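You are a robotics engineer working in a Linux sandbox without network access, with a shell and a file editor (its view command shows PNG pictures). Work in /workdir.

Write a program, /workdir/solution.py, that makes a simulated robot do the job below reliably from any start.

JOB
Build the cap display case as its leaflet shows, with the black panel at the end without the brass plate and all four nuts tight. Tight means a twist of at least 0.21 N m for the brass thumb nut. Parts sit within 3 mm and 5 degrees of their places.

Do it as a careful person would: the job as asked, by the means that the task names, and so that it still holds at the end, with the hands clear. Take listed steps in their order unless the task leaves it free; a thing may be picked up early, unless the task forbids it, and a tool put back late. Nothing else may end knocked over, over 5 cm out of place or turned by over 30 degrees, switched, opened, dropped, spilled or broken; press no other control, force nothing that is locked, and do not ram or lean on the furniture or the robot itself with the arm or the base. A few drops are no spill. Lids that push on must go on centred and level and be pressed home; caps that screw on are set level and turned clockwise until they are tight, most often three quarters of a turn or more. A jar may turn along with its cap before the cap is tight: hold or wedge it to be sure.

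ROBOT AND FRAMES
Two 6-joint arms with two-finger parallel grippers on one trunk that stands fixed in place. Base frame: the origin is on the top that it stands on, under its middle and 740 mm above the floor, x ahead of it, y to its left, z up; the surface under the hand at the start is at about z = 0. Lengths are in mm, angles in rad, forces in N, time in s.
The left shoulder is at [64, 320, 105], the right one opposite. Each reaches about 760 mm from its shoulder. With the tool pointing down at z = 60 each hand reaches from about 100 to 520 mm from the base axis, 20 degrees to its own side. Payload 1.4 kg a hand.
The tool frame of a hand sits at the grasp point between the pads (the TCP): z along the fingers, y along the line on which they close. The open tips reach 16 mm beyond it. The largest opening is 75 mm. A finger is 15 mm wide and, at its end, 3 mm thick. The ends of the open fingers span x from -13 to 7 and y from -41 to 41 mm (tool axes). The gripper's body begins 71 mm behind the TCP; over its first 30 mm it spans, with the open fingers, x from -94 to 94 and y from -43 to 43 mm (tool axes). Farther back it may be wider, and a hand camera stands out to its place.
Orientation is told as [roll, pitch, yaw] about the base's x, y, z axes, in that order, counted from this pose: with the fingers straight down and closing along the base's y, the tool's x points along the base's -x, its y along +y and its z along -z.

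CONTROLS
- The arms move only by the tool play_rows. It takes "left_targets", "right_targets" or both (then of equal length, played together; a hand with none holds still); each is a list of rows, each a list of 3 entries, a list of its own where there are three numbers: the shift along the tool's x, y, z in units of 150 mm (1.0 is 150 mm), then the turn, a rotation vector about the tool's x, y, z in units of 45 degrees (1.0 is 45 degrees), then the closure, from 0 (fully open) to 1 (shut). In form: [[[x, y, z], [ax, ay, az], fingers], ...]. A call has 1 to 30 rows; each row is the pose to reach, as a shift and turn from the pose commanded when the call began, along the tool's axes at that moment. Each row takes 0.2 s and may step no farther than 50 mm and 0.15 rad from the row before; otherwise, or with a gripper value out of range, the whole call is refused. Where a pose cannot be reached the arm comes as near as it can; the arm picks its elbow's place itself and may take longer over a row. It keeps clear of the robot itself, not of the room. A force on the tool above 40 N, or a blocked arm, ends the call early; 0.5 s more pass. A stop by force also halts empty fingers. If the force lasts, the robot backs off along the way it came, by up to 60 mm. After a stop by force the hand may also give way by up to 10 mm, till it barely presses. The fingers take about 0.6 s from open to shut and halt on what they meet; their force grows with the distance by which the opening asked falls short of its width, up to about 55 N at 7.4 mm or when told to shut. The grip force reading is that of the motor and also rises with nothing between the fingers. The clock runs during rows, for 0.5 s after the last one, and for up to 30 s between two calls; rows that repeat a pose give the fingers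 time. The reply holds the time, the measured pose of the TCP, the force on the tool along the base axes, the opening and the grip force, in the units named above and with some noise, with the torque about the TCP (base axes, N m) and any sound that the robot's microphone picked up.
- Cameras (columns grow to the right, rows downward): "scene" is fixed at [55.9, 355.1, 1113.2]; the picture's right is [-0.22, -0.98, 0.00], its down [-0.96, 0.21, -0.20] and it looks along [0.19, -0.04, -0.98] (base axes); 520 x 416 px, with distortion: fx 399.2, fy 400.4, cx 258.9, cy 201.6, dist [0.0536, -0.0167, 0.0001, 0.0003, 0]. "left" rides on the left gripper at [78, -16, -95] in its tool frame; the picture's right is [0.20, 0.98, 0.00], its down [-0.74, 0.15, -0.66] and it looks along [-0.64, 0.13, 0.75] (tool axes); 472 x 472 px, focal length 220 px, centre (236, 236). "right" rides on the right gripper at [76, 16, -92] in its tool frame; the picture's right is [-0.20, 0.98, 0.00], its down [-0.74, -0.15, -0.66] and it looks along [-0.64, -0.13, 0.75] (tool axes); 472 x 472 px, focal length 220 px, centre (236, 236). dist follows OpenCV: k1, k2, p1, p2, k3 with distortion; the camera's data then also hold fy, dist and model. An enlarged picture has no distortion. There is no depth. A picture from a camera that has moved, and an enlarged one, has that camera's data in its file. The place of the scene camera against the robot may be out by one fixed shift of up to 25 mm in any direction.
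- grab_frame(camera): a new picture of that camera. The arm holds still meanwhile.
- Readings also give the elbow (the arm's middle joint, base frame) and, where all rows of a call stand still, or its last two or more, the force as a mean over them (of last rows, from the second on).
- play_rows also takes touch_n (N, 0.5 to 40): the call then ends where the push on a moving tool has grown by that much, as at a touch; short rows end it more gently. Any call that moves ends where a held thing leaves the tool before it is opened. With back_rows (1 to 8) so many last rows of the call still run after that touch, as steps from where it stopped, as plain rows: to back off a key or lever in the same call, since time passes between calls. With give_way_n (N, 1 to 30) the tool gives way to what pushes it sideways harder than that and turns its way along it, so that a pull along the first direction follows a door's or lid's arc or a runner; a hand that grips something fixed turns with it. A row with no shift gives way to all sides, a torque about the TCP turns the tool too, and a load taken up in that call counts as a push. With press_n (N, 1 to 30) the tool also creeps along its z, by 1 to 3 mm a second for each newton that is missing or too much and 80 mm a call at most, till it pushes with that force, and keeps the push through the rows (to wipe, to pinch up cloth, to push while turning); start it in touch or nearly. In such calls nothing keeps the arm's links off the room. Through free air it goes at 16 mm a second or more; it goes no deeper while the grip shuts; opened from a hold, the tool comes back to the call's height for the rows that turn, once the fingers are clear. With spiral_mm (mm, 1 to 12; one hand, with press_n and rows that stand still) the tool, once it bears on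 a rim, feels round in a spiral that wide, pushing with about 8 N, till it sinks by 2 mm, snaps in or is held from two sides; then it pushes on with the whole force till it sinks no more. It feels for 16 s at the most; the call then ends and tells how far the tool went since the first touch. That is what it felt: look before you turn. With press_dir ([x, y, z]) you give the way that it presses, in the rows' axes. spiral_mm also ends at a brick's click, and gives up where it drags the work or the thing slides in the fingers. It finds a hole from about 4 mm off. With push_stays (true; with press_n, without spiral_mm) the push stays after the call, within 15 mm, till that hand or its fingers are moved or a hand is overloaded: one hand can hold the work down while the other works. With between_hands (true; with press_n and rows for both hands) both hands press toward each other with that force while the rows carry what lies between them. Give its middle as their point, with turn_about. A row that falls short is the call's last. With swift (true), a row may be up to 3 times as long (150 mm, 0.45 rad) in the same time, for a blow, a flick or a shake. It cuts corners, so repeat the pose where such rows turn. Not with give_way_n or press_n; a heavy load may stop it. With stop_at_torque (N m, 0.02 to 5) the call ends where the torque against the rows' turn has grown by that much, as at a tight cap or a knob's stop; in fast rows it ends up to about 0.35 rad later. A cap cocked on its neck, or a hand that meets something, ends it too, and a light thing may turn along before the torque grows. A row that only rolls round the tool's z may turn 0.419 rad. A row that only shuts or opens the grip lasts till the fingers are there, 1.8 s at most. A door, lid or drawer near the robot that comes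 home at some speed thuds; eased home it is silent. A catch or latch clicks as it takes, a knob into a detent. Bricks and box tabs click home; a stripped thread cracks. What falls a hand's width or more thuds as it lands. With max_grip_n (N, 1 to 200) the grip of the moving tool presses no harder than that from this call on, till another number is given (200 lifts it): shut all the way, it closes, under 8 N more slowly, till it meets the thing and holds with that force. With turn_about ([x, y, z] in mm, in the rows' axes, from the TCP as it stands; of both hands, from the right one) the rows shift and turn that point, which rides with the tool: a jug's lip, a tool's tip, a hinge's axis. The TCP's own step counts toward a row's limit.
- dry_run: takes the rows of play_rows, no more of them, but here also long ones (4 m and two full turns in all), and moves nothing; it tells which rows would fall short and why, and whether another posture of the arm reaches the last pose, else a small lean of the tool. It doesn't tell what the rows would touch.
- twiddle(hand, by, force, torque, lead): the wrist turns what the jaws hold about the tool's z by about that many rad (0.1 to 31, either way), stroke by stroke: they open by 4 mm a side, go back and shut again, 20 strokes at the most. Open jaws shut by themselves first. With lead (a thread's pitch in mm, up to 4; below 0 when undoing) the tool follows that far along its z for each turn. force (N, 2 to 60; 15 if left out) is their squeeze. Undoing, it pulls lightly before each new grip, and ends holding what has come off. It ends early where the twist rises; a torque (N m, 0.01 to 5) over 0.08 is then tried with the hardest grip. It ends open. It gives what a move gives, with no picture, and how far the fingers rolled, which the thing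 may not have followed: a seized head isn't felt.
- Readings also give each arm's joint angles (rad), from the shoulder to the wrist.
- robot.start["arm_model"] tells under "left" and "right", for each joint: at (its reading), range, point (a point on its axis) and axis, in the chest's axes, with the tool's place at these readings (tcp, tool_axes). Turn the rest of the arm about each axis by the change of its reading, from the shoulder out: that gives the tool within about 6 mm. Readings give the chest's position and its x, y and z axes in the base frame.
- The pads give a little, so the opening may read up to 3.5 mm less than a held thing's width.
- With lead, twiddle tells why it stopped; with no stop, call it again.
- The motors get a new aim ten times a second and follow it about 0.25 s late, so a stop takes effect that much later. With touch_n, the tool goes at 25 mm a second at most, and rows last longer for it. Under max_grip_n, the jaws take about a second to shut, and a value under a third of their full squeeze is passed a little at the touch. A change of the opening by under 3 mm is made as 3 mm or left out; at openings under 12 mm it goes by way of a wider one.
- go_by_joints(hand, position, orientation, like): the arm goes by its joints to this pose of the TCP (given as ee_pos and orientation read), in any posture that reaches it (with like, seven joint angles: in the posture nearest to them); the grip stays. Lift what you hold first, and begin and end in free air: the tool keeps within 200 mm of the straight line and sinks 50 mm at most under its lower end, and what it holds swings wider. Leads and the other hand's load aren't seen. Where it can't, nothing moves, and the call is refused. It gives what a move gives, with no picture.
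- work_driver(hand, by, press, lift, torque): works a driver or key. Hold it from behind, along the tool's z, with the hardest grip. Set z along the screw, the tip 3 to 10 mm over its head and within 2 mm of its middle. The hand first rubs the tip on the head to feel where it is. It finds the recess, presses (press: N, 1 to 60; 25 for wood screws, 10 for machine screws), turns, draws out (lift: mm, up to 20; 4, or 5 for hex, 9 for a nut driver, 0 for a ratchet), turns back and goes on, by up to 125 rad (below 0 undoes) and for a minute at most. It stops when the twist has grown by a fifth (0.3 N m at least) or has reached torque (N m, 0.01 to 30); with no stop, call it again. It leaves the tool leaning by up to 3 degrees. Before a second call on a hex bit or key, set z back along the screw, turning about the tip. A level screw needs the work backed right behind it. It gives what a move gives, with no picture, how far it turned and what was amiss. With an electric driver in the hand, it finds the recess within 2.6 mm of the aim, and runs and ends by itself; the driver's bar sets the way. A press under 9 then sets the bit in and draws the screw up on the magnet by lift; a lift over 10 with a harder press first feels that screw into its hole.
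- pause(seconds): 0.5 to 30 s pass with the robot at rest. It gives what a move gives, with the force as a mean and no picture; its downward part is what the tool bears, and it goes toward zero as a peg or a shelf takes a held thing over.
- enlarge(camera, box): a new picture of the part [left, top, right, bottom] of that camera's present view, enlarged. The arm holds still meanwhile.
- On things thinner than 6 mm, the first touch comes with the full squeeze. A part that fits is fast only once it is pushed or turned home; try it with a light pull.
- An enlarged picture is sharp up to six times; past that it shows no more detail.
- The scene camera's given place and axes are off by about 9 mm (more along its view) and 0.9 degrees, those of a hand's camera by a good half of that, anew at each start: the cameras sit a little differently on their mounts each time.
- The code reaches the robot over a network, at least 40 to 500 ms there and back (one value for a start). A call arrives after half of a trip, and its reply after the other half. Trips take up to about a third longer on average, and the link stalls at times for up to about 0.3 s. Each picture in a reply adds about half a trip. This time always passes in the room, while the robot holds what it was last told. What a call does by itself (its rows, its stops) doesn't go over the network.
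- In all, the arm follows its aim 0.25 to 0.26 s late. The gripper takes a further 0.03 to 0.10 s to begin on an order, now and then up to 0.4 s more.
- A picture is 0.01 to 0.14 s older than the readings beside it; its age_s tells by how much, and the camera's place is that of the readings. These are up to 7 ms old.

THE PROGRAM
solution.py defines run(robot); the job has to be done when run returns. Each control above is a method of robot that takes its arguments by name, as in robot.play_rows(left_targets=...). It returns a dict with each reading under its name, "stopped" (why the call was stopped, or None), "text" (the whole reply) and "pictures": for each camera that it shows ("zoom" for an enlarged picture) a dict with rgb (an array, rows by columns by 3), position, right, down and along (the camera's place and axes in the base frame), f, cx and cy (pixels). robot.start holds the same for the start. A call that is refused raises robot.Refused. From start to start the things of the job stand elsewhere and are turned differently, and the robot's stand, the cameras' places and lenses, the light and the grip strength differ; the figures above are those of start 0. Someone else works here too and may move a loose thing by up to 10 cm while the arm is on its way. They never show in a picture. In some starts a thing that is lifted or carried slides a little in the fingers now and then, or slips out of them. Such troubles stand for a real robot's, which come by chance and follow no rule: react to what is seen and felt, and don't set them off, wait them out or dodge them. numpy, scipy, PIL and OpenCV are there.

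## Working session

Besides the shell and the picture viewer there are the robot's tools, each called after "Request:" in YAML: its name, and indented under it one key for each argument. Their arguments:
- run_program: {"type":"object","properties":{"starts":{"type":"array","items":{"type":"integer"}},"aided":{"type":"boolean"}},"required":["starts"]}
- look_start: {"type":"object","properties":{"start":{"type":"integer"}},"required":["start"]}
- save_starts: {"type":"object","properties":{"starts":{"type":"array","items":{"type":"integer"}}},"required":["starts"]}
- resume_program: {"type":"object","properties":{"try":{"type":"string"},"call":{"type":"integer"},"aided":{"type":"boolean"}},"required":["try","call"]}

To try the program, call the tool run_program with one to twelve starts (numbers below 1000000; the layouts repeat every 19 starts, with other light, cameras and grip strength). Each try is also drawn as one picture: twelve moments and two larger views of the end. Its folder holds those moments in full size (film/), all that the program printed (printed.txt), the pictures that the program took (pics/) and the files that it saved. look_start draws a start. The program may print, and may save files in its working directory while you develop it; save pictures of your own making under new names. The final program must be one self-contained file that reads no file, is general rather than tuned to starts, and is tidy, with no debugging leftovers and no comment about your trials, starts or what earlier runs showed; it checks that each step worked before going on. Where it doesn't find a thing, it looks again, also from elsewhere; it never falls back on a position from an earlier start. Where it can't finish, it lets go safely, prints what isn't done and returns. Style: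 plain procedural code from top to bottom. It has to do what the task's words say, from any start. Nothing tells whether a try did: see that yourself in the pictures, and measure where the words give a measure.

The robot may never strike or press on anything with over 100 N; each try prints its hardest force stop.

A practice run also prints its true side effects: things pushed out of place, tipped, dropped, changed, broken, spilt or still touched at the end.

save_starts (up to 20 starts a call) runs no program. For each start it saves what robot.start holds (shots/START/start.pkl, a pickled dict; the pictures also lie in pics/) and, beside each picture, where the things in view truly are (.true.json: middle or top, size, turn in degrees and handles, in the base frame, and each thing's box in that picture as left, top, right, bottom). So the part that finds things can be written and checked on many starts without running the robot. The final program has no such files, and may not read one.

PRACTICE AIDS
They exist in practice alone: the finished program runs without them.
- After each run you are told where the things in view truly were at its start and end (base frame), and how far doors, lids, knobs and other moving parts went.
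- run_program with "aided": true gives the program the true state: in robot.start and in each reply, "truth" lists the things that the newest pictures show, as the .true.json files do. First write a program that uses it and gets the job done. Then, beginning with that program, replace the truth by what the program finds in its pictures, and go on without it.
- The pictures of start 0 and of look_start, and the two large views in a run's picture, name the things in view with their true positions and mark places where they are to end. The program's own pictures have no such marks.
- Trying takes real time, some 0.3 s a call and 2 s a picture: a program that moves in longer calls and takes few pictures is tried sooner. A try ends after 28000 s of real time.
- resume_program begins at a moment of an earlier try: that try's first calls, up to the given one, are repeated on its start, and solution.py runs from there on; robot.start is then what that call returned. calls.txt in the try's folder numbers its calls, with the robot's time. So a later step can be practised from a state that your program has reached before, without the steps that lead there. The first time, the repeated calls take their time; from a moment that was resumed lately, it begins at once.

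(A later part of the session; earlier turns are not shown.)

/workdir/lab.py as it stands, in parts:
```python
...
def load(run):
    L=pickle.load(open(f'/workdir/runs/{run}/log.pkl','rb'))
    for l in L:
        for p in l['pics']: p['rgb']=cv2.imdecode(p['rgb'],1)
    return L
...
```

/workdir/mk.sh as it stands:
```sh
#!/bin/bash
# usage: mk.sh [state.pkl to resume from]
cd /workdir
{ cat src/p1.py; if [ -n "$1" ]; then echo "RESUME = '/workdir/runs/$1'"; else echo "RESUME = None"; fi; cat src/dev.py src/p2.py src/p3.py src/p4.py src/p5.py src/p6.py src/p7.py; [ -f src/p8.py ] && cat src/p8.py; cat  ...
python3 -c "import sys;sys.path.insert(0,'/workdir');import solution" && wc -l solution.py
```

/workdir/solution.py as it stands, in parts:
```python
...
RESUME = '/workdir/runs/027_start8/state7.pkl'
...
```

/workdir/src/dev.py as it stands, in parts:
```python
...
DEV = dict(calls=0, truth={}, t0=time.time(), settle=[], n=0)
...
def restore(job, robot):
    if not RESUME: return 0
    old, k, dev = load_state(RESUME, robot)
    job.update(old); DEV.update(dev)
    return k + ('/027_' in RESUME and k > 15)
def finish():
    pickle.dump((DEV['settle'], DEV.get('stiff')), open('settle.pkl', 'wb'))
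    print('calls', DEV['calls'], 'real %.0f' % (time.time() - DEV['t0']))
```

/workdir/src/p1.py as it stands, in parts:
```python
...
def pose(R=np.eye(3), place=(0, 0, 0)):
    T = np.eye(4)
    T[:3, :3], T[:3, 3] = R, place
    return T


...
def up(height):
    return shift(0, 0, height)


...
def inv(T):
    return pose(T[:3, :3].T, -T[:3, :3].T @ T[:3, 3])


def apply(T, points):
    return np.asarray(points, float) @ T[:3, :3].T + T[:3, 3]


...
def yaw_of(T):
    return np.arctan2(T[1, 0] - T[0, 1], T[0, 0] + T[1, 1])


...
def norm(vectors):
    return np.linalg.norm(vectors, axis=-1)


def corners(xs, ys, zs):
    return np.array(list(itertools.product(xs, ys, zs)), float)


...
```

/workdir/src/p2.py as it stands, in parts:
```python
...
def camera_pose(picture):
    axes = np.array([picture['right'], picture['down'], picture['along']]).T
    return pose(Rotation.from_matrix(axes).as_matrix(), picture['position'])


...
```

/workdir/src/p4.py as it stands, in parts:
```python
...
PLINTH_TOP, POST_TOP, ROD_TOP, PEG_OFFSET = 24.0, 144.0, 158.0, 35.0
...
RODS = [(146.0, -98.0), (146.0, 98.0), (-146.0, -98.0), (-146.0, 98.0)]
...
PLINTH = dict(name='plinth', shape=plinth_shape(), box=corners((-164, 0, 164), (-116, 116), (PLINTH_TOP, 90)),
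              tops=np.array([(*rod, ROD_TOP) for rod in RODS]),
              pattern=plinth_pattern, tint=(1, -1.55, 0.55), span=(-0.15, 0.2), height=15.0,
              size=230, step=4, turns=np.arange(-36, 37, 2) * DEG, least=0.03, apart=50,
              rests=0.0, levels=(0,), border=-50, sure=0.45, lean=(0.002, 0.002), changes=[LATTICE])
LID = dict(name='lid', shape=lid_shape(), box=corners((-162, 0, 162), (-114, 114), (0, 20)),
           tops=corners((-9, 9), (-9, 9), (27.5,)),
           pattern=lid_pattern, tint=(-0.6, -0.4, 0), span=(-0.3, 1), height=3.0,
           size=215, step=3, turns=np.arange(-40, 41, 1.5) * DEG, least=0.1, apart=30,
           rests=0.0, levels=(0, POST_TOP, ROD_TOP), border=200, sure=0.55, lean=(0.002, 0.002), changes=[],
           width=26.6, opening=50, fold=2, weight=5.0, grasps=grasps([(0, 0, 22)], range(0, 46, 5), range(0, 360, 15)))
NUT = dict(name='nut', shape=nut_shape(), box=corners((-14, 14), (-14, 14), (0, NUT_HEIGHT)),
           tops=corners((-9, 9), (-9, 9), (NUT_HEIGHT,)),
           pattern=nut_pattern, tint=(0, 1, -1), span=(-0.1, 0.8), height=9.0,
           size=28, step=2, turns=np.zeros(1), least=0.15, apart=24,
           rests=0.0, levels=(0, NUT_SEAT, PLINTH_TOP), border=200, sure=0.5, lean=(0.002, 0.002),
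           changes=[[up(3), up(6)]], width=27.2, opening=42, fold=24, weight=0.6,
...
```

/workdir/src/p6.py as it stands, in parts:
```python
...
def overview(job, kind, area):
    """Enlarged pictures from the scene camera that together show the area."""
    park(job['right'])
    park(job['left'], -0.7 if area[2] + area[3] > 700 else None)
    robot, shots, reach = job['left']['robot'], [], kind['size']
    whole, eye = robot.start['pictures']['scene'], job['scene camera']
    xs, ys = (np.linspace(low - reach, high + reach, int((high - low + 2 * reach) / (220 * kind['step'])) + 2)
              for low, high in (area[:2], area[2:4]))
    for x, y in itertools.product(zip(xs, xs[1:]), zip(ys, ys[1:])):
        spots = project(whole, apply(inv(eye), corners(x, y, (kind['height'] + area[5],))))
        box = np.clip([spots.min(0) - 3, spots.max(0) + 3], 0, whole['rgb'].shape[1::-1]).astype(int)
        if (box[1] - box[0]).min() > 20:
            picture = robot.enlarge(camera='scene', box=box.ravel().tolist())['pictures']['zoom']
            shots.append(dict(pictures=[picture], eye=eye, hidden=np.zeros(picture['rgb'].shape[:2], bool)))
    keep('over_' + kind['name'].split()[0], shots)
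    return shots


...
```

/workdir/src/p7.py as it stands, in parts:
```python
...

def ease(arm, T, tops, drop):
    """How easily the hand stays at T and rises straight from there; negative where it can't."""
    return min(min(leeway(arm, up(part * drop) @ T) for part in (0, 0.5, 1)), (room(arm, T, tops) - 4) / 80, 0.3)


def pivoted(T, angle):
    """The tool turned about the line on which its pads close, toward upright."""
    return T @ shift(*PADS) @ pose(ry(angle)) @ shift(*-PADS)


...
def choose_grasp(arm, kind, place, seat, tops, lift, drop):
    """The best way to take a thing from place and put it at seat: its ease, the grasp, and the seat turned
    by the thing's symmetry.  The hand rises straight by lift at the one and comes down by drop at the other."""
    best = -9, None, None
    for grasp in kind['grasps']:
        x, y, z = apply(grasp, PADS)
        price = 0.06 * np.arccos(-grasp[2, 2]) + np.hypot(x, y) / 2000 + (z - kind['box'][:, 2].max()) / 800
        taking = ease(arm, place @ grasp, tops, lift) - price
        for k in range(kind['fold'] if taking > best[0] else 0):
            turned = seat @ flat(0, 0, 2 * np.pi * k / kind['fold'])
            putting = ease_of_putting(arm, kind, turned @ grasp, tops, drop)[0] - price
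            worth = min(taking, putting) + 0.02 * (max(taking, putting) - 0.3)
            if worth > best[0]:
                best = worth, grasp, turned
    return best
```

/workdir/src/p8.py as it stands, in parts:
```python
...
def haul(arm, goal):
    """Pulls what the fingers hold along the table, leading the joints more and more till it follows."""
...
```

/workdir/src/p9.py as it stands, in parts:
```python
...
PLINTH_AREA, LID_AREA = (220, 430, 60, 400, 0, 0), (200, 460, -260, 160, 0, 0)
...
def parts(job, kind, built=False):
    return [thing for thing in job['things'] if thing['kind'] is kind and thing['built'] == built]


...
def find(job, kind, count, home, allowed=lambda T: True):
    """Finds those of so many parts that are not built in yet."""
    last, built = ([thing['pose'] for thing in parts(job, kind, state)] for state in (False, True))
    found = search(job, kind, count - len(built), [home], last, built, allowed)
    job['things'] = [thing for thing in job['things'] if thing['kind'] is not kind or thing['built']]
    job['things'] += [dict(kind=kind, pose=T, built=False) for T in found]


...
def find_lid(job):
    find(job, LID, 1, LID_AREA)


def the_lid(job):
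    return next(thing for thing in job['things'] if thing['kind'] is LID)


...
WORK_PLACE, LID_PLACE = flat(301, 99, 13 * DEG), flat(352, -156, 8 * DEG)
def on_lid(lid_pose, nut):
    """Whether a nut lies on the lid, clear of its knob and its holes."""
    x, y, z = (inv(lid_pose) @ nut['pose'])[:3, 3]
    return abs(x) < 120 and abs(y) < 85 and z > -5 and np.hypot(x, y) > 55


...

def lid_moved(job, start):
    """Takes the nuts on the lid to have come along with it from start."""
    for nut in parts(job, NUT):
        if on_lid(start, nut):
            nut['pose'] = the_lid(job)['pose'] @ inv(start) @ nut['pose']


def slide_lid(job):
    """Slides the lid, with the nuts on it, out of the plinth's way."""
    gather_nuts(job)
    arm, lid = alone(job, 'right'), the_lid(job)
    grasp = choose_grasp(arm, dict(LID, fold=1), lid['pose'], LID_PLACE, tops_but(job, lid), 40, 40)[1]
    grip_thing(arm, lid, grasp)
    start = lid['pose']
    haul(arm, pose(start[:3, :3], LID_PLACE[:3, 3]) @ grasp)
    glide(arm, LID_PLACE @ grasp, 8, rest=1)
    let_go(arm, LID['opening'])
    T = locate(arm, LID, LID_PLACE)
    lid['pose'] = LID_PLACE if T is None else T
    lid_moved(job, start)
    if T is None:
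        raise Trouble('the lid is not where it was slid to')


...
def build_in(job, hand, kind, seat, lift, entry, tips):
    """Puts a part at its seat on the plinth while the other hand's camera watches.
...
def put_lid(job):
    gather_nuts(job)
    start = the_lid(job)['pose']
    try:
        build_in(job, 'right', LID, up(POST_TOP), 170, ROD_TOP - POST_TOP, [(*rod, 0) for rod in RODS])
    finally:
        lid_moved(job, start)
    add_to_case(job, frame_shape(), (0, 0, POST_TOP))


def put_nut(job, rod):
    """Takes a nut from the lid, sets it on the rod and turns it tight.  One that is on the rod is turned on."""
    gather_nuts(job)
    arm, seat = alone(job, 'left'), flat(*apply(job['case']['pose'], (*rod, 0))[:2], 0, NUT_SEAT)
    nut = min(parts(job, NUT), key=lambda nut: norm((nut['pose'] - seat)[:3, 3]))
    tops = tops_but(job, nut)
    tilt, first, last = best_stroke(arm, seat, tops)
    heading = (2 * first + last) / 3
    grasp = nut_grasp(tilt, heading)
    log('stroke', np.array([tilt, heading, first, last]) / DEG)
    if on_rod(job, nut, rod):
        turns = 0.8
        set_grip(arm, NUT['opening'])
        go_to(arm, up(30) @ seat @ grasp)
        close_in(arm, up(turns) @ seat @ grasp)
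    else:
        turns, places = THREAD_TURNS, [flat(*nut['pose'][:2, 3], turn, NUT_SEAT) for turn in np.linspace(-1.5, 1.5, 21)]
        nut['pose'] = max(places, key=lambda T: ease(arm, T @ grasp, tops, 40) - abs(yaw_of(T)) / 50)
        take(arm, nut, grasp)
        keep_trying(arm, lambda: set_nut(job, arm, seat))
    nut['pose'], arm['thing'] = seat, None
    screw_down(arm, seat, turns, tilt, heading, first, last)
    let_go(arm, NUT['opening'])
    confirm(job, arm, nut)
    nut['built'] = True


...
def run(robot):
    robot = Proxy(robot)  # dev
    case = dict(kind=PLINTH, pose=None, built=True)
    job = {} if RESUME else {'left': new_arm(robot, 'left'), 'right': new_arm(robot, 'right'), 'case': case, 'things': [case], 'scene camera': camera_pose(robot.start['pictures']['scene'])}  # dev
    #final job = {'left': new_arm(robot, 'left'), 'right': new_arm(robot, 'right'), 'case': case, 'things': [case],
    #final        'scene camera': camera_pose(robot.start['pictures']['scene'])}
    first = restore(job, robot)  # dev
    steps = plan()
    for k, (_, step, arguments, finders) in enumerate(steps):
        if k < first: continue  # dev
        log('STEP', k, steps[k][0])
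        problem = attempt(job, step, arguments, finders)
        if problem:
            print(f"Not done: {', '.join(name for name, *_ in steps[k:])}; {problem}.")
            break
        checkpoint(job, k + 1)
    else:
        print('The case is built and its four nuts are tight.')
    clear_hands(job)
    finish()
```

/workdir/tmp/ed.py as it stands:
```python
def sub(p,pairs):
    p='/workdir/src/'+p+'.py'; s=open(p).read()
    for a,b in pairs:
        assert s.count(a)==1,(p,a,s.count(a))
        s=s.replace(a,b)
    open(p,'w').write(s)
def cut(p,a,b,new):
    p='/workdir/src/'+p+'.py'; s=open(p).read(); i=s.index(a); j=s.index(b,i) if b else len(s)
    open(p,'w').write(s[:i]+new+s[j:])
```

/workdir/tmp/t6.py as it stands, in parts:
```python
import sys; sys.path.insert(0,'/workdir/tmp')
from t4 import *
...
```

```bash
cd /workdir; python3 - <<'E'
import sys; sys.path.insert(0,'/workdir/tmp')
from ed import *
sub('p4',[("border=200, sure=0.5, lean","border=200, sure=0.6, lean")])
sub('p6',[("""    whole, eye = robot.start['pictures']['scene'], job['scene camera']
""","""    whole, eye = job['scene picture'], job['scene camera']
""")])
sub('p7',[("def ease(arm, T, tops, drop):",'''def finger_room(T, opening, tops):
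    """How far the open fingertips stay from things that stand higher than they are."""
    tips = apply(T, corners((-3,), (-opening / 2 - 2, opening / 2 + 2), (12,)))
    return norm((tips[:, None] - tops[tops[:, 2] > tips[0, 2]])[..., :2]).min(initial=99) - 9


def ease(arm, T, tops, drop):'''),
("""        taking = ease(arm, place @ grasp, tops, lift) - price
""","""        taking = ease_of_taking(arm, kind, place @ grasp, tops, lift) - price
"""),
("def pivoted(T, angle):",'''def ease_of_taking(arm, kind, T, tops, lift):
    return min(ease(arm, T, tops, lift), finger_room(T, kind['opening'], tops) / 25)


def pivoted(T, angle):''')])
sub('p9',[
("key=lambda T: ease(arm, T @ grasp, tops, 40) - abs(yaw_of(T)) / 50)","key=lambda T: ease_of_taking(arm, NUT, T @ grasp, tops, 40) - abs(yaw_of(T)) / 50)"),
("""    find(job, LID, 1, LID_AREA)
""","""    find(job, LID, 1, LID_AREA)
    lid_moved(job)
"""),
("""    lid['pose'] = LID_PLACE if T is None else T
    lid_moved(job, start)
""","""    lid['pose'] = LID_PLACE if T is None else T
    lid_moved(job)
"""),
("""    start = lid['pose']
    haul(arm, pose(start[:3, :3], LID_PLACE[:3, 3]) @ grasp)
""","""    haul(arm, pose(lid['pose'][:3, :3], LID_PLACE[:3, 3]) @ grasp)
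"""),
("""    start = the_lid(job)['pose']
    try:
        build_in(job, 'right', LID, up(POST_TOP), 170, ROD_TOP - POST_TOP, [(*rod, 0) for rod in RODS])
    finally:
        lid_moved(job, start)
""","""    lift = max(170 - the_lid(job)['pose'][2, 3], 30)
    build_in(job, 'right', LID, up(POST_TOP), lift, ROD_TOP - POST_TOP, [(*rod, 0) for rod in RODS])
    lid_moved(job)
"""),
("""job = {} if RESUME else {'left'""","""job = {} if RESUME else {'scene picture': robot.start['pictures']['scene'], 'left'"""),
("""    #final        'scene camera': camera_pose(robot.start['pictures']['scene'])}
""","""    #final        'scene picture': scene, 'scene camera': camera_pose(scene)}
"""),
("""    case = dict(kind=PLINTH, pose=None, built=True)
""","""    case = dict(kind=PLINTH, pose=None, built=True)  # dev
    #final case, scene = dict(kind=PLINTH, pose=None, built=True), robot.start['pictures']['scene']
""")])
cut('p9','def lid_moved','def slide_lid','''def lid_moved(job):
    """Takes the nuts on the lid to have come along with it since this was last done."""
    now = the_lid(job)['pose']
    for nut in parts(job, NUT):
        if on_lid(job['lid pose'], nut):
            nut['pose'] = now @ inv(job['lid pose']) @ nut['pose']
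    job['lid pose'] = now


''')
sub('dev',[("""    job.update(old); DEV.update(dev)
""","""    job.update(old); DEV.update(dev)
    if 'scene picture' not in job:
        job['scene picture'] = pickle.load(open('/workdir/shots/%s/start.pkl' % RESUME.split('start')[1].split('/')[0], 'rb'))['pictures']['scene']
    if k > 1: job.setdefault('lid pose', the_lid(job)['pose'])
""")])
E
cat > mkfinal.py <<'E'
import re,ast,sys
out=[]
for n in range(1,10):
    for line in open(f'/workdir/src/p{n}.py'):
        if re.match(r'\s*((log|check|keep|checkpoint|finish)\(|DEV\[)',line) or line.rstrip().endswith('# dev'): continue
        out.append(line.replace('#final ',''))
s=re.sub(r'\n{4,}','\n\n\n',''.join(out)).rstrip()+'\n'
s=re.sub(r'([^\n])\n(\n?)(def |# -----)',lambda m:m[0] if m[1]=='-' else m[1]+'\n\n\n'+m[3],s)
tree=ast.parse(s)
open(sys.argv[1] if len(sys.argv)>1 else '/workdir/final.py','w').write(s)
for k,l in enumerate(s.split('\n'),1):
    if len(l)>120: print('LONG',k,len(l),l[:60])
import builtins
top={t.id for n in tree.body if isinstance(n,ast.Assign) for x in n.targets for t in ast.walk(x) if isinstance(t,ast.Name)}|{n.name for n in tree.body if isinstance(n,(ast.FunctionDef,ast.ClassDef))}|{a.asname or a.name for n in tree.body if isinstance(n,(ast.Import,ast.ImportFrom)) for a in n.names}
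used={n.id for n in ast.walk(tree) if isinstance(n,ast.Name) and isinstance(n.ctx,ast.Load)}
print('unused top:',sorted(top-used-{'run'}))
for f in tree.body:
    if isinstance(f,ast.FunctionDef):
        st={n.id for n in ast.walk(f) if isinstance(n,ast.Name) and isinstance(n.ctx,ast.Store)}|{a.arg for n in ast.walk(f) if isinstance(n,ast.arguments) for a in n.args+[x for x in (n.vararg,n.kwarg) if x]}|{n.name for n in ast.walk(f) if isinstance(n,(ast.ExceptHandler,ast.FunctionDef)) and n.name and n is not f}
        ld={n.id for n in ast.walk(f) if isinstance(n,ast.Name) and isinstance(n.ctx,ast.Load)}
        if st-ld-{'_'}: print('unused in',f.name,st-ld-{'_'})
        und=ld-st-top-set(dir(builtins))
        if und: print('UNDEFINED in',f.name,und)
print(len(s.split('\n')),'lines')
E
python3 mkfinal.py; ./mk.sh; python3 tmp/t4.py 2>&1 | cut -c1-260 | head -3
```

```text
LONG 848 126         return np.concatenate([root @ six_of(back @ plinth_s
LONG 856 121             step = -np.linalg.solve(slopes.T * weight @ slop
LONG 1588 123             worth = {hand: choose_grasp(job[hand], NUT, nut[
LONG 1673 121                 key=lambda thing: choose_grasp(arm, kind, th
LONG 1753 123     steps += [(f'long panel {n}', put_panel, (LONG, flat(0, 
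LONG 1754 121     steps += [('the lid', put_lid, (), (find_case, find_lid,
unused top: ['least_squares']
unused in hand_parts {'hand'}
unused in keep_trying {'trouble'}
unused in carry {'down', 'worth'}
unused in clear_hands {'trouble'}
1803 lines
1917 solution.py
3 watch leeway [np.float64(0.2), np.float64(0.21)] 0.30/t54/z-44/p0/g[32] 0.03/t33/z-44/p24/g[] 0.31/t39/z-44/p0/g[32] 0.17/t33/z-20/p0/g[32] 0.21/t36/x-20/z-26/g[32] 0.08/t48/x0/z-16/g[20] 0.07/t52/x40/z-26/g[32] 0.18/t36/x40/z-26/g[32] 6s
6 watch leeway [np.float64(0.21), np.float64(0.17)] 0.14/t51/z-32/p0/g[14] 0.04/t36/z-44/p24/g[20] 0.15/t36/z-20/p0/g[32] 0.18/t33/z-20/p0/g[32] 0.22/t36/x-20/z-26/g[32] 0.08/t48/x0/z-16/g[22] 0.07/t52/x40/z-26/g[32] 0.18/t36/x40/z-26/g[32] 5s
7 watch leeway [np.float64(0.19), np.float64(0.08)] 0.30/t54/z-44/p0/g[32] 0.02/t42/z-44/p32/g[30] 0.31/t39/z-44/p0/g[32] 0.30/t39/z-44/p0/g[32] 0.16/t32/x0/z-16/g[32] 0.07/t48/x0/z-16/g[18] 0.07/t56/x40/z-16/g[32] 0.17/t36/x40/z-26/g[32] 8s
```

Request:
run_program:
  starts: [33,35,36,37,21,23,24,20,28,29,26,19]

```text
start 33: the program ran to its end; ended at 5344 s after 2995 calls; force stops 0; side effects: none; picture: runs/029_start33/film.png
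truly, at the start (base frame, mm): case plinth middle [324.0, 225.0, 79.0], turned -91.0 degrees; slotted post middle [264.0, 624.0, 76.0], turned -104.0 degrees; slotted post middle [327.0, 609.0, 76.0], turned -104.0 degrees; slotted post middle [249.0, 562.0, 76.0], turned -104.0 degrees; slotted post middle [311.0, 547.0, 76.0], turned -104.0 degrees; short panel middle [355.0, 379.0, 67.0], turned 0.0 degrees; back panel middle [355.0, 411.0, 68.0], turned 0.0 degrees; long panel middle [355.0, 449.0, 68.0], turned 0.0 degrees; long panel middle [355.0, 487.0, 68.0], turned 0.0 degrees; cap block middle [439.0, 587.0, 41.0], turned 91.0 degrees; case lid middle [338.0, -42.0, 14.0], turned -95.0 degrees; brass thumb nut middle [284.0, -330.0, 7.0], turned -23.0 degrees; brass thumb nut middle [330.0, -252.0, 7.0], turned 173.0 degrees; brass thumb nut middle [397.0, -229.0, 7.0], turned -159.0 degrees; brass thumb nut middle [528.0, -324.0, 7.0], turned 150.0 degrees; post holder middle [288.0, 586.0, 14.0], turned -104.0 degrees
truly, at the end (base frame, mm): case plinth middle [314.0, 101.0, 79.0], turned -78.0 degrees; slotted post middle [437.0, 227.0, 80.0], turned -79.0 degrees; slotted post middle [477.0, 36.0, 80.0], turned -78.0 degrees; slotted post middle [152.0, 167.0, 80.0], turned -167.0 degrees; short panel middle [172.0, 72.0, 84.0], turned -78.0 degrees; back panel middle [366.0, 326.0, 19.0], turned 0.0 degrees; long panel middle [355.0, 449.0, 67.0], turned 0.0 degrees; long panel middle [355.0, 487.0, 67.0], turned 0.0 degrees; cap block middle [348.0, 109.0, 65.0], turned -31.0 degrees; case lid middle [366.0, -157.0, 14.0], turned -83.0 degrees; brass thumb nut middle [311.0, -212.0, 10.0], turned -180.0 degrees; brass thumb nut middle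 [300.0, -116.0, 10.0], turned 165.0 degrees; thimble middle [235.0, -425.0, 11.0], turned -90.0 degrees; measuring tape middle [305.0, -425.0, 11.0], turned -90.0 degrees; cotton reel middle [295.0, -500.0, 21.0], turned 90.0 degrees; cotton reel middle [235.0, -500.0, 21.0], turned 90.0 degrees
Not done: the black panel, long panel 1, long panel 2, the lid, finding the closed case, nut 1, nut 2, nut 3, nut 4; the black panel is not to be seen.
calls 2995 real 2757

start 35: the program ran to its end; ended at 3616 s after 1947 calls; force stops 0; side effects: none; picture: runs/029_start35/film.png
truly, at the start (base frame, mm): case plinth middle [323.0, 199.0, 79.0], turned -91.0 degrees; slotted post middle [239.0, 603.0, 76.0], turned -93.0 degrees; slotted post middle [302.0, 600.0, 76.0], turned -93.0 degrees; slotted post middle [235.0, 539.0, 76.0], turned -93.0 degrees; slotted post middle [299.0, 536.0, 76.0], turned -93.0 degrees; short panel middle [263.0, 358.0, 68.0], turned 7.0 degrees; back panel middle [258.0, 396.0, 68.0], turned 7.0 degrees; long panel middle [254.0, 434.0, 68.0], turned 7.0 degrees; long panel middle [249.0, 471.0, 68.0], turned 7.0 degrees; cap block middle [451.0, 587.0, 41.0], turned 2.0 degrees; case lid middle [355.0, -55.0, 14.0], turned -90.0 degrees; brass thumb nut middle [345.0, -209.0, 7.0], turned 128.0 degrees; brass thumb nut middle [428.0, -348.0, 7.0], turned -103.0 degrees; brass thumb nut middle [570.0, -93.0, 7.0], turned 77.0 degrees; brass thumb nut middle [416.0, -284.0, 7.0], turned -95.0 degrees; post holder middle [269.0, 570.0, 14.0], turned -93.0 degrees
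truly, at the end (base frame, mm): case plinth middle [306.0, 102.0, 79.0], turned -78.0 degrees; slotted post middle [143.0, 167.0, 80.0], turned -168.0 degrees; slotted post middle [186.0, -25.0, 80.0], turned -167.0 degrees; slotted post middle [471.0, 37.0, 80.0], turned -78.0 degrees; slotted post middle [429.0, 229.0, 80.0], turned -78.0 degrees; short panel middle [164.0, 72.0, 84.0], turned -78.0 degrees; back panel middle [450.0, 133.0, 84.0], turned -78.0 degrees; long panel middle [329.0, 6.0, 84.0], turned 12.0 degrees; long panel middle [286.0, 197.0, 84.0], turned 12.0 degrees; cap block middle [341.0, 110.0, 65.0], turned -179.0 degrees; case lid middle [307.0, 102.0, 158.0], turned -78.0 degrees; brass thumb nut middle [429.0, 229.0, 154.0], turned -133.0 degrees; brass thumb nut middle [185.0, -25.0, 154.0], turned -138.0 degrees; brass thumb nut middle [470.0, 37.0, 154.0], turned 41.0 degrees; brass thumb nut middle [143.0, 166.0, 154.0], turned -127.0 degrees; cotton reel middle [235.0, -500.0, 21.0], turned 90.0 degrees
The case is built and its four nuts are tight.
calls 1947 real 2667

start 36: the program ran to its end; ended at 4124 s after 2082 calls; force stops 0; side effects: none; picture: runs/029_start36/film.png
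truly, at the start (base frame, mm): case plinth middle [323.0, 311.0, 79.0], turned -92.0 degrees; slotted post middle [95.0, 590.0, 76.0], turned -84.0 degrees; slotted post middle [159.0, 597.0, 76.0], turned -84.0 degrees; slotted post middle [102.0, 527.0, 76.0], turned -84.0 degrees; slotted post middle [166.0, 534.0, 76.0], turned -84.0 degrees; short panel middle [379.0, 479.0, 68.0], turned 3.0 degrees; back panel middle [377.0, 517.0, 68.0], turned 3.0 degrees; long panel middle [375.0, 555.0, 68.0], turned 3.0 degrees; long panel middle [373.0, 593.0, 68.0], turned 3.0 degrees; cap block middle [507.0, 716.0, 41.0], turned 77.0 degrees; case lid middle [355.0, 45.0, 14.0], turned -90.0 degrees; brass thumb nut middle [122.0, -93.0, 7.0], turned 86.0 degrees; brass thumb nut middle [322.0, -164.0, 7.0], turned 165.0 degrees; brass thumb nut middle [297.0, -219.0, 7.0], turned -137.0 degrees; brass thumb nut middle [380.0, -187.0, 7.0], turned 31.0 degrees; button tin middle [388.0, -325.0, 13.0], turned -90.0 degrees
truly, at the end (base frame, mm): case plinth middle [312.0, 102.0, 79.0], turned -78.0 degrees; slotted post middle [436.0, 227.0, 80.0], turned -169.0 degrees; slotted post middle [190.0, -24.0, 80.0], turned 102.0 degrees; slotted post middle [150.0, 168.0, 80.0], turned 103.0 degrees; slotted post middle [476.0, 36.0, 80.0], turned 100.0 degrees; short panel middle [170.0, 73.0, 84.0], turned -78.0 degrees; back panel middle [456.0, 131.0, 84.0], turned -78.0 degrees; long panel middle [332.0, 6.0, 84.0], turned 12.0 degrees; long panel middle [294.0, 197.0, 84.0], turned 12.0 degrees; cap block middle [347.0, 108.0, 65.0], turned 86.0 degrees; case lid middle [314.0, 101.0, 158.0], turned -78.0 degrees; brass thumb nut middle [476.0, 36.0,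 154.0], turned 96.0 degrees; brass thumb nut middle [436.0, 228.0, 154.0], turned 154.0 degrees; brass thumb nut middle [150.0, 168.0, 154.0], turned -30.0 degrees; brass thumb nut middle [190.0, -24.0, 154.0], turned -1.0 degrees; cotton reel middle [295.0, -400.0, 21.0], turned 90.0 degrees
The case is built and its four nuts are tight.
calls 2082 real 2907

start 37: the simulator could not run this start; take another

start 21: the program ran to its end; ended at 3127 s after 1895 calls; force stops 0; side effects: none; picture: runs/029_start21/film.png
truly, at the start (base frame, mm): case plinth middle [336.0, 219.0, 79.0], turned -92.0 degrees; slotted post middle [102.0, 525.0, 76.0], turned -61.0 degrees; slotted post middle [158.0, 555.0, 76.0], turned -61.0 degrees; slotted post middle [133.0, 469.0, 76.0], turned -61.0 degrees; slotted post middle [189.0, 499.0, 76.0], turned -61.0 degrees; short panel middle [422.0, 379.0, 68.0], turned -2.0 degrees; back panel middle [423.0, 417.0, 68.0], turned -2.0 degrees; long panel middle [425.0, 455.0, 68.0], turned -2.0 degrees; long panel middle [426.0, 493.0, 68.0], turned -2.0 degrees; cap block middle [491.0, 610.0, 41.0], turned -180.0 degrees; case lid middle [280.0, -79.0, 14.0], turned 84.0 degrees; brass thumb nut middle [201.0, -282.0, 7.0], turned 46.0 degrees; brass thumb nut middle [321.0, -269.0, 7.0], turned 44.0 degrees; brass thumb nut middle [384.0, -329.0, 7.0], turned -127.0 degrees; brass thumb nut middle [491.0, -252.0, 7.0], turned 0.0 degrees; button tin middle [388.0, -425.0, 13.0], turned -90.0 degrees
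truly, at the end (base frame, mm): case plinth middle [305.0, 98.0, 79.0], turned -79.0 degrees; slotted post middle [468.0, 30.0, 80.0], turned -78.0 degrees; slotted post middle [430.0, 223.0, 80.0], turned -77.0 degrees; slotted post middle [182.0, -26.0, 80.0], turned -169.0 degrees; slotted post middle [144.0, 166.0, 80.0], turned 101.0 degrees; short panel middle [163.0, 71.0, 84.0], turned -79.0 degrees; back panel middle [450.0, 127.0, 84.0], turned -79.0 degrees; long panel middle [325.0, 2.0, 84.0], turned 11.0 degrees; long panel middle [287.0, 194.0, 84.0], turned 11.0 degrees; cap block middle [341.0, 104.0, 65.0], turned -171.0 degrees; case lid middle [307.0, 98.0, 158.0], turned 101.0 degrees; brass thumb nut middle [182.0, -26.0, 154.0], turned 24.0 degrees; brass thumb nut middle [144.0, 166.0, 154.0], turned 13.0 degrees; brass thumb nut middle [468.0, 31.0, 154.0], turned -152.0 degrees; brass thumb nut middle [430.0, 223.0, 154.0], turned -6.0 degrees; post holder middle [145.0, 512.0, 14.0], turned -61.0 degrees
The case is built and its four nuts are tight.
calls 1895 real 2432

start 23: the program ran to its end; ended at 3884 s after 2276 calls; force stops 0; side effects: none; picture: runs/029_start23/film.png
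truly, at the start (base frame, mm): case plinth middle [313.0, 264.0, 79.0], turned -92.0 degrees; slotted post middle [175.0, 698.0, 76.0], turned -90.0 degrees; slotted post middle [240.0, 701.0, 76.0], turned -88.0 degrees; slotted post middle [178.0, 634.0, 76.0], turned -97.0 degrees; slotted post middle [242.0, 637.0, 76.0], turned -88.0 degrees; short panel middle [405.0, 433.0, 68.0], turned -3.0 degrees; back panel middle [407.0, 469.0, 68.0], turned -3.0 degrees; long panel middle [409.0, 507.0, 67.0], turned -3.0 degrees; long panel middle [411.0, 545.0, 67.0], turned -3.0 degrees; cap block middle [584.0, 654.0, 41.0], turned 173.0 degrees; case lid middle [316.0, -4.0, 14.0], turned -95.0 degrees; brass thumb nut middle [261.0, -182.0, 7.0], turned 7.0 degrees; brass thumb nut middle [413.0, -275.0, 7.0], turned 17.0 degrees; brass thumb nut middle [354.0, -166.0, 7.0], turned -147.0 degrees; brass thumb nut middle [506.0, -193.0, 7.0], turned 23.0 degrees; button tin middle [388.0, -375.0, 13.0], turned -90.0 degrees
truly, at the end (base frame, mm): case plinth middle [289.0, 95.0, 79.0], turned -79.0 degrees; slotted post middle [413.0, 220.0, 80.0], turned -169.0 degrees; slotted post middle [165.0, -30.0, 80.0], turned -166.0 degrees; slotted post middle [452.0, 27.0, 80.0], turned 101.0 degrees; slotted post middle [127.0, 162.0, 80.0], turned -169.0 degrees; short panel middle [145.0, 66.0, 84.0], turned -79.0 degrees; back panel middle [433.0, 123.0, 84.0], turned -79.0 degrees; long panel middle [309.0, -1.0, 84.0], turned 11.0 degrees; long panel middle [270.0, 191.0, 84.0], turned 11.0 degrees; cap block middle [323.0, 101.0, 65.0], turned -177.0 degrees; case lid middle [290.0, 93.0, 158.0], turned -79.0 degrees; brass thumb nut middle [413.0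, 219.0, 154.0], turned 32.0 degrees; brass thumb nut middle [165.0, -30.0, 154.0], turned -94.0 degrees; brass thumb nut middle [452.0, 27.0, 154.0], turned -169.0 degrees; brass thumb nut middle [127.0, 162.0, 154.0], turned -19.0 degrees; cotton reel middle [235.0, -450.0, 21.0], turned 90.0 degrees
The case is built and its four nuts are tight.
calls 2276 real 2978

start 24: the program ran to its end; ended at 2901 s after 1331 calls; force stops 0; side effects: none; picture: runs/029_start24/film.png
truly, at the start (base frame, mm): case plinth middle [306.0, 211.0, 79.0], turned -93.0 degrees; slotted post middle [208.0, 630.0, 76.0], turned -102.0 degrees; slotted post middle [270.0, 617.0, 76.0], turned -102.0 degrees; slotted post middle [195.0, 567.0, 76.0], turned -102.0 degrees; slotted post middle [257.0, 554.0, 76.0], turned -102.0 degrees; short panel middle [347.0, 373.0, 68.0], turned 3.0 degrees; back panel middle [345.0, 411.0, 68.0], turned 3.0 degrees; long panel middle [343.0, 449.0, 68.0], turned 3.0 degrees; long panel middle [341.0, 487.0, 68.0], turned 3.0 degrees; cap block middle [596.0, 588.0, 41.0], turned -102.0 degrees; case lid middle [352.0, -44.0, 14.0], turned -90.0 degrees; brass thumb nut middle [319.0, -300.0, 7.0], turned 172.0 degrees; brass thumb nut middle [302.0, -245.0, 7.0], turned 147.0 degrees; brass thumb nut middle [451.0, -296.0, 7.0], turned -11.0 degrees; brass thumb nut middle [502.0, -217.0, 7.0], turned 62.0 degrees; button tin middle [388.0, -425.0, 13.0], turned -90.0 degrees
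truly, at the end (base frame, mm): case plinth middle [306.0, 211.0, 79.0], turned -93.0 degrees; slotted post middle [208.0, 630.0, 76.0], turned -102.0 degrees; slotted post middle [270.0, 617.0, 76.0], turned -102.0 degrees; slotted post middle [195.0, 567.0, 76.0], turned -102.0 degrees; slotted post middle [257.0, 554.0, 76.0], turned -102.0 degrees; short panel middle [347.0, 373.0, 68.0], turned 3.0 degrees; back panel middle [345.0, 411.0, 68.0], turned 3.0 degrees; long panel middle [343.0, 449.0, 68.0], turned 3.0 degrees; long panel middle [341.0, 487.0, 68.0], turned 3.0 degrees; cap block middle [596.0, 588.0, 41.0], turned -102.0 degrees; case lid middle [352.0, -44.0, 14.0], turned -90.0 degrees; brass thumb nut middle [319.0, -300.0, 7.0], turned 172.0 degrees; brass thumb nut middle [302.0, -245.0, 7.0], turned 147.0 degrees; brass thumb nut middle [451.0, -296.0, 7.0], turned -11.0 degrees; brass thumb nut middle [502.0, -217.0, 7.0], turned 62.0 degrees; cotton reel middle [235.0, -500.0, 21.0], turned 90.0 degrees
Not done: finding the parts, gathering the nuts, sliding the lid aside, setting the plinth ready, the cap block, post 1, post 2, post 3, post 4, the short panel, the black panel, long panel 1, long panel 2, the lid, finding the closed case, nut 1, nut 2, nut 3, nut 4; the short panel is not to be seen.
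calls 1331 real 1255

start 20: the program ran to its end; ended at 1370 s after 777 calls; force stops 0; side effects: none; picture: runs/029_start20/film.png
truly, at the start (base frame, mm): case plinth middle [328.0, 215.0, 79.0], turned -89.0 degrees; slotted post middle [221.0, 636.0, 76.0], turned -111.0 degrees; slotted post middle [281.0, 613.0, 76.0], turned -111.0 degrees; slotted post middle [198.0, 576.0, 76.0], turned -111.0 degrees; slotted post middle [258.0, 553.0, 76.0], turned -111.0 degrees; short panel middle [338.0, 368.0, 68.0], turned -5.0 degrees; back panel middle [341.0, 406.0, 68.0], turned -5.0 degrees; long panel middle [344.0, 444.0, 68.0], turned -5.0 degrees; long panel middle [348.0, 482.0, 68.0], turned -5.0 degrees; cap block middle [436.0, 589.0, 41.0], turned -87.0 degrees; case lid middle [340.0, -69.0, 14.0], turned -87.0 degrees; brass thumb nut middle [125.0, -197.0, 7.0], turned -10.0 degrees; brass thumb nut middle [178.0, -245.0, 7.0], turned 161.0 degrees; brass thumb nut middle [446.0, -306.0, 7.0], turned 87.0 degrees; brass thumb nut middle [497.0, -305.0, 7.0], turned 12.0 degrees; button tin middle [388.0, -425.0, 13.0], turned -90.0 degrees
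truly, at the end (base frame, mm): case plinth middle [328.0, 215.0, 79.0], turned -89.0 degrees; slotted post middle [221.0, 636.0, 76.0], turned -111.0 degrees; slotted post middle [281.0, 613.0, 76.0], turned -111.0 degrees; slotted post middle [198.0, 576.0, 76.0], turned -111.0 degrees; slotted post middle [258.0, 553.0, 76.0], turned -111.0 degrees; short panel middle [338.0, 368.0, 68.0], turned -5.0 degrees; back panel middle [341.0, 406.0, 68.0], turned -5.0 degrees; long panel middle [344.0, 444.0, 68.0], turned -5.0 degrees; long panel middle [348.0, 482.0, 68.0], turned -5.0 degrees; cap block middle [436.0, 589.0, 41.0], turned -87.0 degrees; case lid middle [340.0, -69.0, 14.0], turned -87.0 degrees; brass thumb nut middle [125.0, -197.0, 7.0], turned -10.0 degrees; brass thumb nut middle [283.0, -120.0, 10.0], turned 160.0 degrees; brass thumb nut middle [401.0, -114.0, 10.0], turned 85.0 degrees; brass thumb nut middle [282.0, -26.0, 10.0], turned 25.0 degrees; thimble middle [235.0, -425.0, 11.0], turned -90.0 degrees
Not done: gathering the nuts, sliding the lid aside, setting the plinth ready, the cap block, post 1, post 2, post 3, post 4, the short panel, the black panel, long panel 1, long panel 2, the lid, finding the closed case, nut 1, nut 2, nut 3, nut 4; something is in the way.
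calls 777 real 758

start 28: the program ran to its end; ended at 3631 s after 2395 calls; force stops 0; side effects: none; picture: runs/029_start28/film.png
truly, at the start (base frame, mm): case plinth middle [332.0, 215.0, 79.0], turned -89.0 degrees; slotted post middle [302.0, 639.0, 76.0], turned -102.0 degrees; slotted post middle [364.0, 626.0, 76.0], turned -102.0 degrees; slotted post middle [289.0, 576.0, 76.0], turned -102.0 degrees; slotted post middle [351.0, 563.0, 76.0], turned -102.0 degrees; short panel middle [315.0, 374.0, 68.0], turned 0.0 degrees; back panel middle [315.0, 412.0, 68.0], turned 0.0 degrees; long panel middle [315.0, 450.0, 68.0], turned 0.0 degrees; long panel middle [315.0, 488.0, 68.0], turned 0.0 degrees; cap block middle [526.0, 604.0, 41.0], turned 16.0 degrees; case lid middle [341.0, -66.0, 14.0], turned -90.0 degrees; brass thumb nut middle [244.0, -225.0, 7.0], turned 1.0 degrees; brass thumb nut middle [383.0, -239.0, 7.0], turned 63.0 degrees; brass thumb nut middle [320.0, -326.0, 7.0], turned -29.0 degrees; brass thumb nut middle [519.0, -227.0, 7.0], turned 102.0 degrees; button tin middle [388.0, -425.0, 13.0], turned -90.0 degrees
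truly, at the end (base frame, mm): case plinth middle [319.0, 103.0, 79.0], turned -79.0 degrees; slotted post middle [481.0, 34.0, 80.0], turned -79.0 degrees; slotted post middle [194.0, -21.0, 80.0], turned -169.0 degrees; slotted post middle [158.0, 172.0, 80.0], turned -169.0 degrees; slotted post middle [444.0, 227.0, 80.0], turned -79.0 degrees; short panel middle [176.0, 75.0, 84.0], turned -79.0 degrees; back panel middle [321.0, 305.0, 16.0], turned 0.0 degrees; long panel middle [315.0, 450.0, 68.0], turned 0.0 degrees; long panel middle [315.0, 488.0, 68.0], turned 0.0 degrees; cap block middle [354.0, 109.0, 65.0], turned -151.0 degrees; case lid middle [370.0, -157.0, 14.0], turned -85.0 degrees; brass thumb nut middle [437.0, -198.0, 10.0], turned 6.0 degrees; brass thumb nut middle [317.0, -209.0, 10.0], turned 70.0 degrees; brass thumb nut middle [425.0, -101.0, 10.0], turned -17.0 degrees; brass thumb nut middle [307.0, -113.0, 10.0], turned 106.0 degrees; thimble middle [235.0, -425.0, 11.0], turned -90.0 degrees
Not done: the black panel, long panel 1, long panel 2, the lid, finding the closed case, nut 1, nut 2, nut 3, nut 4; the black panel is not to be seen.
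calls 2395 real 2236

start 29: the program ran to its end; ended at 5066 s after 3033 calls; force stops 0; side effects: none; picture: runs/029_start29/film.png
truly, at the start (base frame, mm): case plinth middle [340.0, 208.0, 79.0], turned -89.0 degrees; slotted post middle [181.0, 619.0, 76.0], turned -97.0 degrees; slotted post middle [244.0, 611.0, 76.0], turned -97.0 degrees; slotted post middle [173.0, 556.0, 76.0], turned -97.0 degrees; slotted post middle [237.0, 548.0, 76.0], turned -97.0 degrees; short panel middle [356.0, 379.0, 67.0], turned 0.0 degrees; back panel middle [355.0, 411.0, 68.0], turned 0.0 degrees; long panel middle [355.0, 449.0, 68.0], turned 0.0 degrees; long panel middle [355.0, 487.0, 68.0], turned 0.0 degrees; cap block middle [602.0, 535.0, 41.0], turned -148.0 degrees; case lid middle [342.0, -45.0, 14.0], turned -88.0 degrees; brass thumb nut middle [129.0, -101.0, 7.0], turned -132.0 degrees; brass thumb nut middle [251.0, -211.0, 7.0], turned -138.0 degrees; brass thumb nut middle [360.0, -229.0, 7.0], turned 163.0 degrees; brass thumb nut middle [508.0, -211.0, 7.0], turned 86.0 degrees; button tin middle [388.0, -425.0, 13.0], turned -90.0 degrees
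truly, at the end (base frame, mm): case plinth middle [289.0, 94.0, 79.0], turned -79.0 degrees; slotted post middle [164.0, -30.0, 80.0], turned 12.0 degrees; slotted post middle [414.0, 218.0, 80.0], turned -78.0 degrees; slotted post middle [452.0, 25.0, 80.0], turned -169.0 degrees; slotted post middle [127.0, 163.0, 80.0], turned -168.0 degrees; short panel middle [146.0, 67.0, 84.0], turned -79.0 degrees; back panel middle [432.0, 122.0, 84.0], turned -79.0 degrees; long panel middle [309.0, -3.0, 84.0], turned 11.0 degrees; long panel middle [271.0, 190.0, 84.0], turned 11.0 degrees; cap block middle [323.0, 101.0, 65.0], turned 57.0 degrees; case lid middle [289.0, 93.0, 158.0], turned -79.0 degrees; brass thumb nut middle [414.0, 218.0, 154.0], turned -123.0 degrees; brass thumb nut middle [451.0, 26.0, 154.0], turned -85.0 degrees; brass thumb nut middle [165.0, -30.0, 154.0], turned 127.0 degrees; brass thumb nut middle [128.0, 163.0, 154.0], turned 50.0 degrees; thimble middle [235.0, -425.0, 11.0], turned -90.0 degrees
The case is built and its four nuts are tight.
calls 3033 real 3233

start 26: the program ran to its end; ended at 4603 s after 2583 calls; force stops 0; side effects: none; picture: runs/029_start26/film.png
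truly, at the start (base frame, mm): case plinth middle [333.0, 198.0, 79.0], turned -91.0 degrees; slotted post middle [217.0, 629.0, 76.0], turned -71.0 degrees; slotted post middle [277.0, 650.0, 76.0], turned -71.0 degrees; slotted post middle [237.0, 569.0, 76.0], turned -71.0 degrees; slotted post middle [298.0, 590.0, 76.0], turned -71.0 degrees; short panel middle [285.0, 362.0, 68.0], turned 9.0 degrees; back panel middle [279.0, 399.0, 68.0], turned 9.0 degrees; long panel middle [274.0, 437.0, 68.0], turned 9.0 degrees; long panel middle [268.0, 474.0, 68.0], turned 9.0 degrees; cap block middle [551.0, 614.0, 41.0], turned 73.0 degrees; case lid middle [355.0, -55.0, 14.0], turned -90.0 degrees; brass thumb nut middle [127.0, -173.0, 7.0], turned -16.0 degrees; brass thumb nut middle [243.0, -233.0, 7.0], turned 14.0 degrees; brass thumb nut middle [341.0, -272.0, 7.0], turned 23.0 degrees; brass thumb nut middle [501.0, -227.0, 7.0], turned 118.0 degrees; button tin middle [388.0, -425.0, 13.0], turned -90.0 degrees
truly, at the end (base frame, mm): case plinth middle [333.0, 198.0, 79.0], turned -91.0 degrees; slotted post middle [217.0, 629.0, 76.0], turned -71.0 degrees; slotted post middle [277.0, 650.0, 76.0], turned -71.0 degrees; slotted post middle [237.0, 569.0, 76.0], turned -71.0 degrees; slotted post middle [298.0, 590.0, 76.0], turned -71.0 degrees; short panel middle [285.0, 362.0, 68.0], turned 9.0 degrees; back panel middle [279.0, 399.0, 68.0], turned 9.0 degrees; long panel middle [274.0, 437.0, 68.0], turned 9.0 degrees; long panel middle [268.0, 474.0, 68.0], turned 9.0 degrees; cap block middle [551.0, 614.0, 41.0], turned 73.0 degrees; case lid middle [355.0, -55.0, 14.0], turned -90.0 degrees; brass thumb nut middle [127.0, -173.0,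 7.0], turned -16.0 degrees; brass thumb nut middle [243.0, -233.0, 7.0], turned 14.0 degrees; brass thumb nut middle [501.0, -227.0, 7.0], turned 118.0 degrees; cotton reel middle [235.0, -500.0, 21.0], turned 90.0 degrees; cotton reel middle [295.0, -500.0, 21.0], turned 90.0 degrees
Not done: finding the parts, gathering the nuts, sliding the lid aside, setting the plinth ready, the cap block, post 1, post 2, post 3, post 4, the short panel, the black panel, long panel 1, long panel 2, the lid, finding the closed case, nut 1, nut 2, nut 3, nut 4; the short panel is not to be seen.
calls 2583 real 2233

start 19: the program ran to its end; ended at 4908 s after 2321 calls; force stops 0; side effects: none; picture: runs/029_start19/film.png
truly, at the start (base frame, mm): case plinth middle [320.0, 211.0, 79.0], turned -90.0 degrees; slotted post middle [209.0, 619.0, 76.0], turned -90.0 degrees; slotted post middle [273.0, 619.0, 76.0], turned -90.0 degrees; slotted post middle [209.0, 555.0, 76.0], turned -90.0 degrees; slotted post middle [273.0, 555.0, 76.0], turned -90.0 degrees; short panel middle [287.0, 362.0, 67.0], turned -6.0 degrees; back panel middle [293.0, 400.0, 67.0], turned -6.0 degrees; long panel middle [296.0, 438.0, 67.0], turned -6.0 degrees; long panel middle [300.0, 476.0, 67.0], turned -6.0 degrees; cap block middle [422.0, 610.0, 41.0], turned -149.0 degrees; case lid middle [343.0, -39.0, 14.0], turned -89.0 degrees; brass thumb nut middle [228.0, -262.0, 7.0], turned 114.0 degrees; brass thumb nut middle [343.0, -258.0, 7.0], turned 48.0 degrees; brass thumb nut middle [566.0, -202.0, 7.0], turned -19.0 degrees; brass thumb nut middle [438.0, -247.0, 7.0], turned -150.0 degrees; button tin middle [388.0, -425.0, 13.0], turned -90.0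 degrees
truly, at the end (base frame, mm): case plinth middle [305.0, 100.0, 79.0], turned -78.0 degrees; slotted post middle [468.0, 33.0, 80.0], turned -77.0 degrees; slotted post middle [182.0, -26.0, 80.0], turned -168.0 degrees; slotted post middle [143.0, 166.0, 80.0], turned -168.0 degrees; slotted post middle [429.0, 225.0, 80.0], turned -78.0 degrees; short panel middle [162.0, 71.0, 84.0], turned -78.0 degrees; back panel middle [448.0, 130.0, 84.0], turned -78.0 degrees; long panel middle [324.0, 3.0, 84.0], turned 12.0 degrees; long panel middle [285.0, 195.0, 84.0], turned 12.0 degrees; cap block middle [341.0, 107.0, 65.0], turned 73.0 degrees; case lid middle [305.0, 99.0, 158.0], turned -78.0 degrees; brass thumb nut middle [255.0, 43.0, 154.0], turned 126.0 degrees; brass thumb nut middle [353.0, 160.0, 154.0], turned 73.0 degrees; brass thumb nut middle [235.0, 135.0, 154.0], turned -143.0 degrees; thimble middle [235.0, -425.0, 11.0], turned -90.0 degrees; measuring tape middle [305.0, -425.0, 11.0], turned -90.0 degrees
Not done: nut 1, nut 2, nut 3, nut 4; the nut is not to be seen.
calls 2321 real 2475
```

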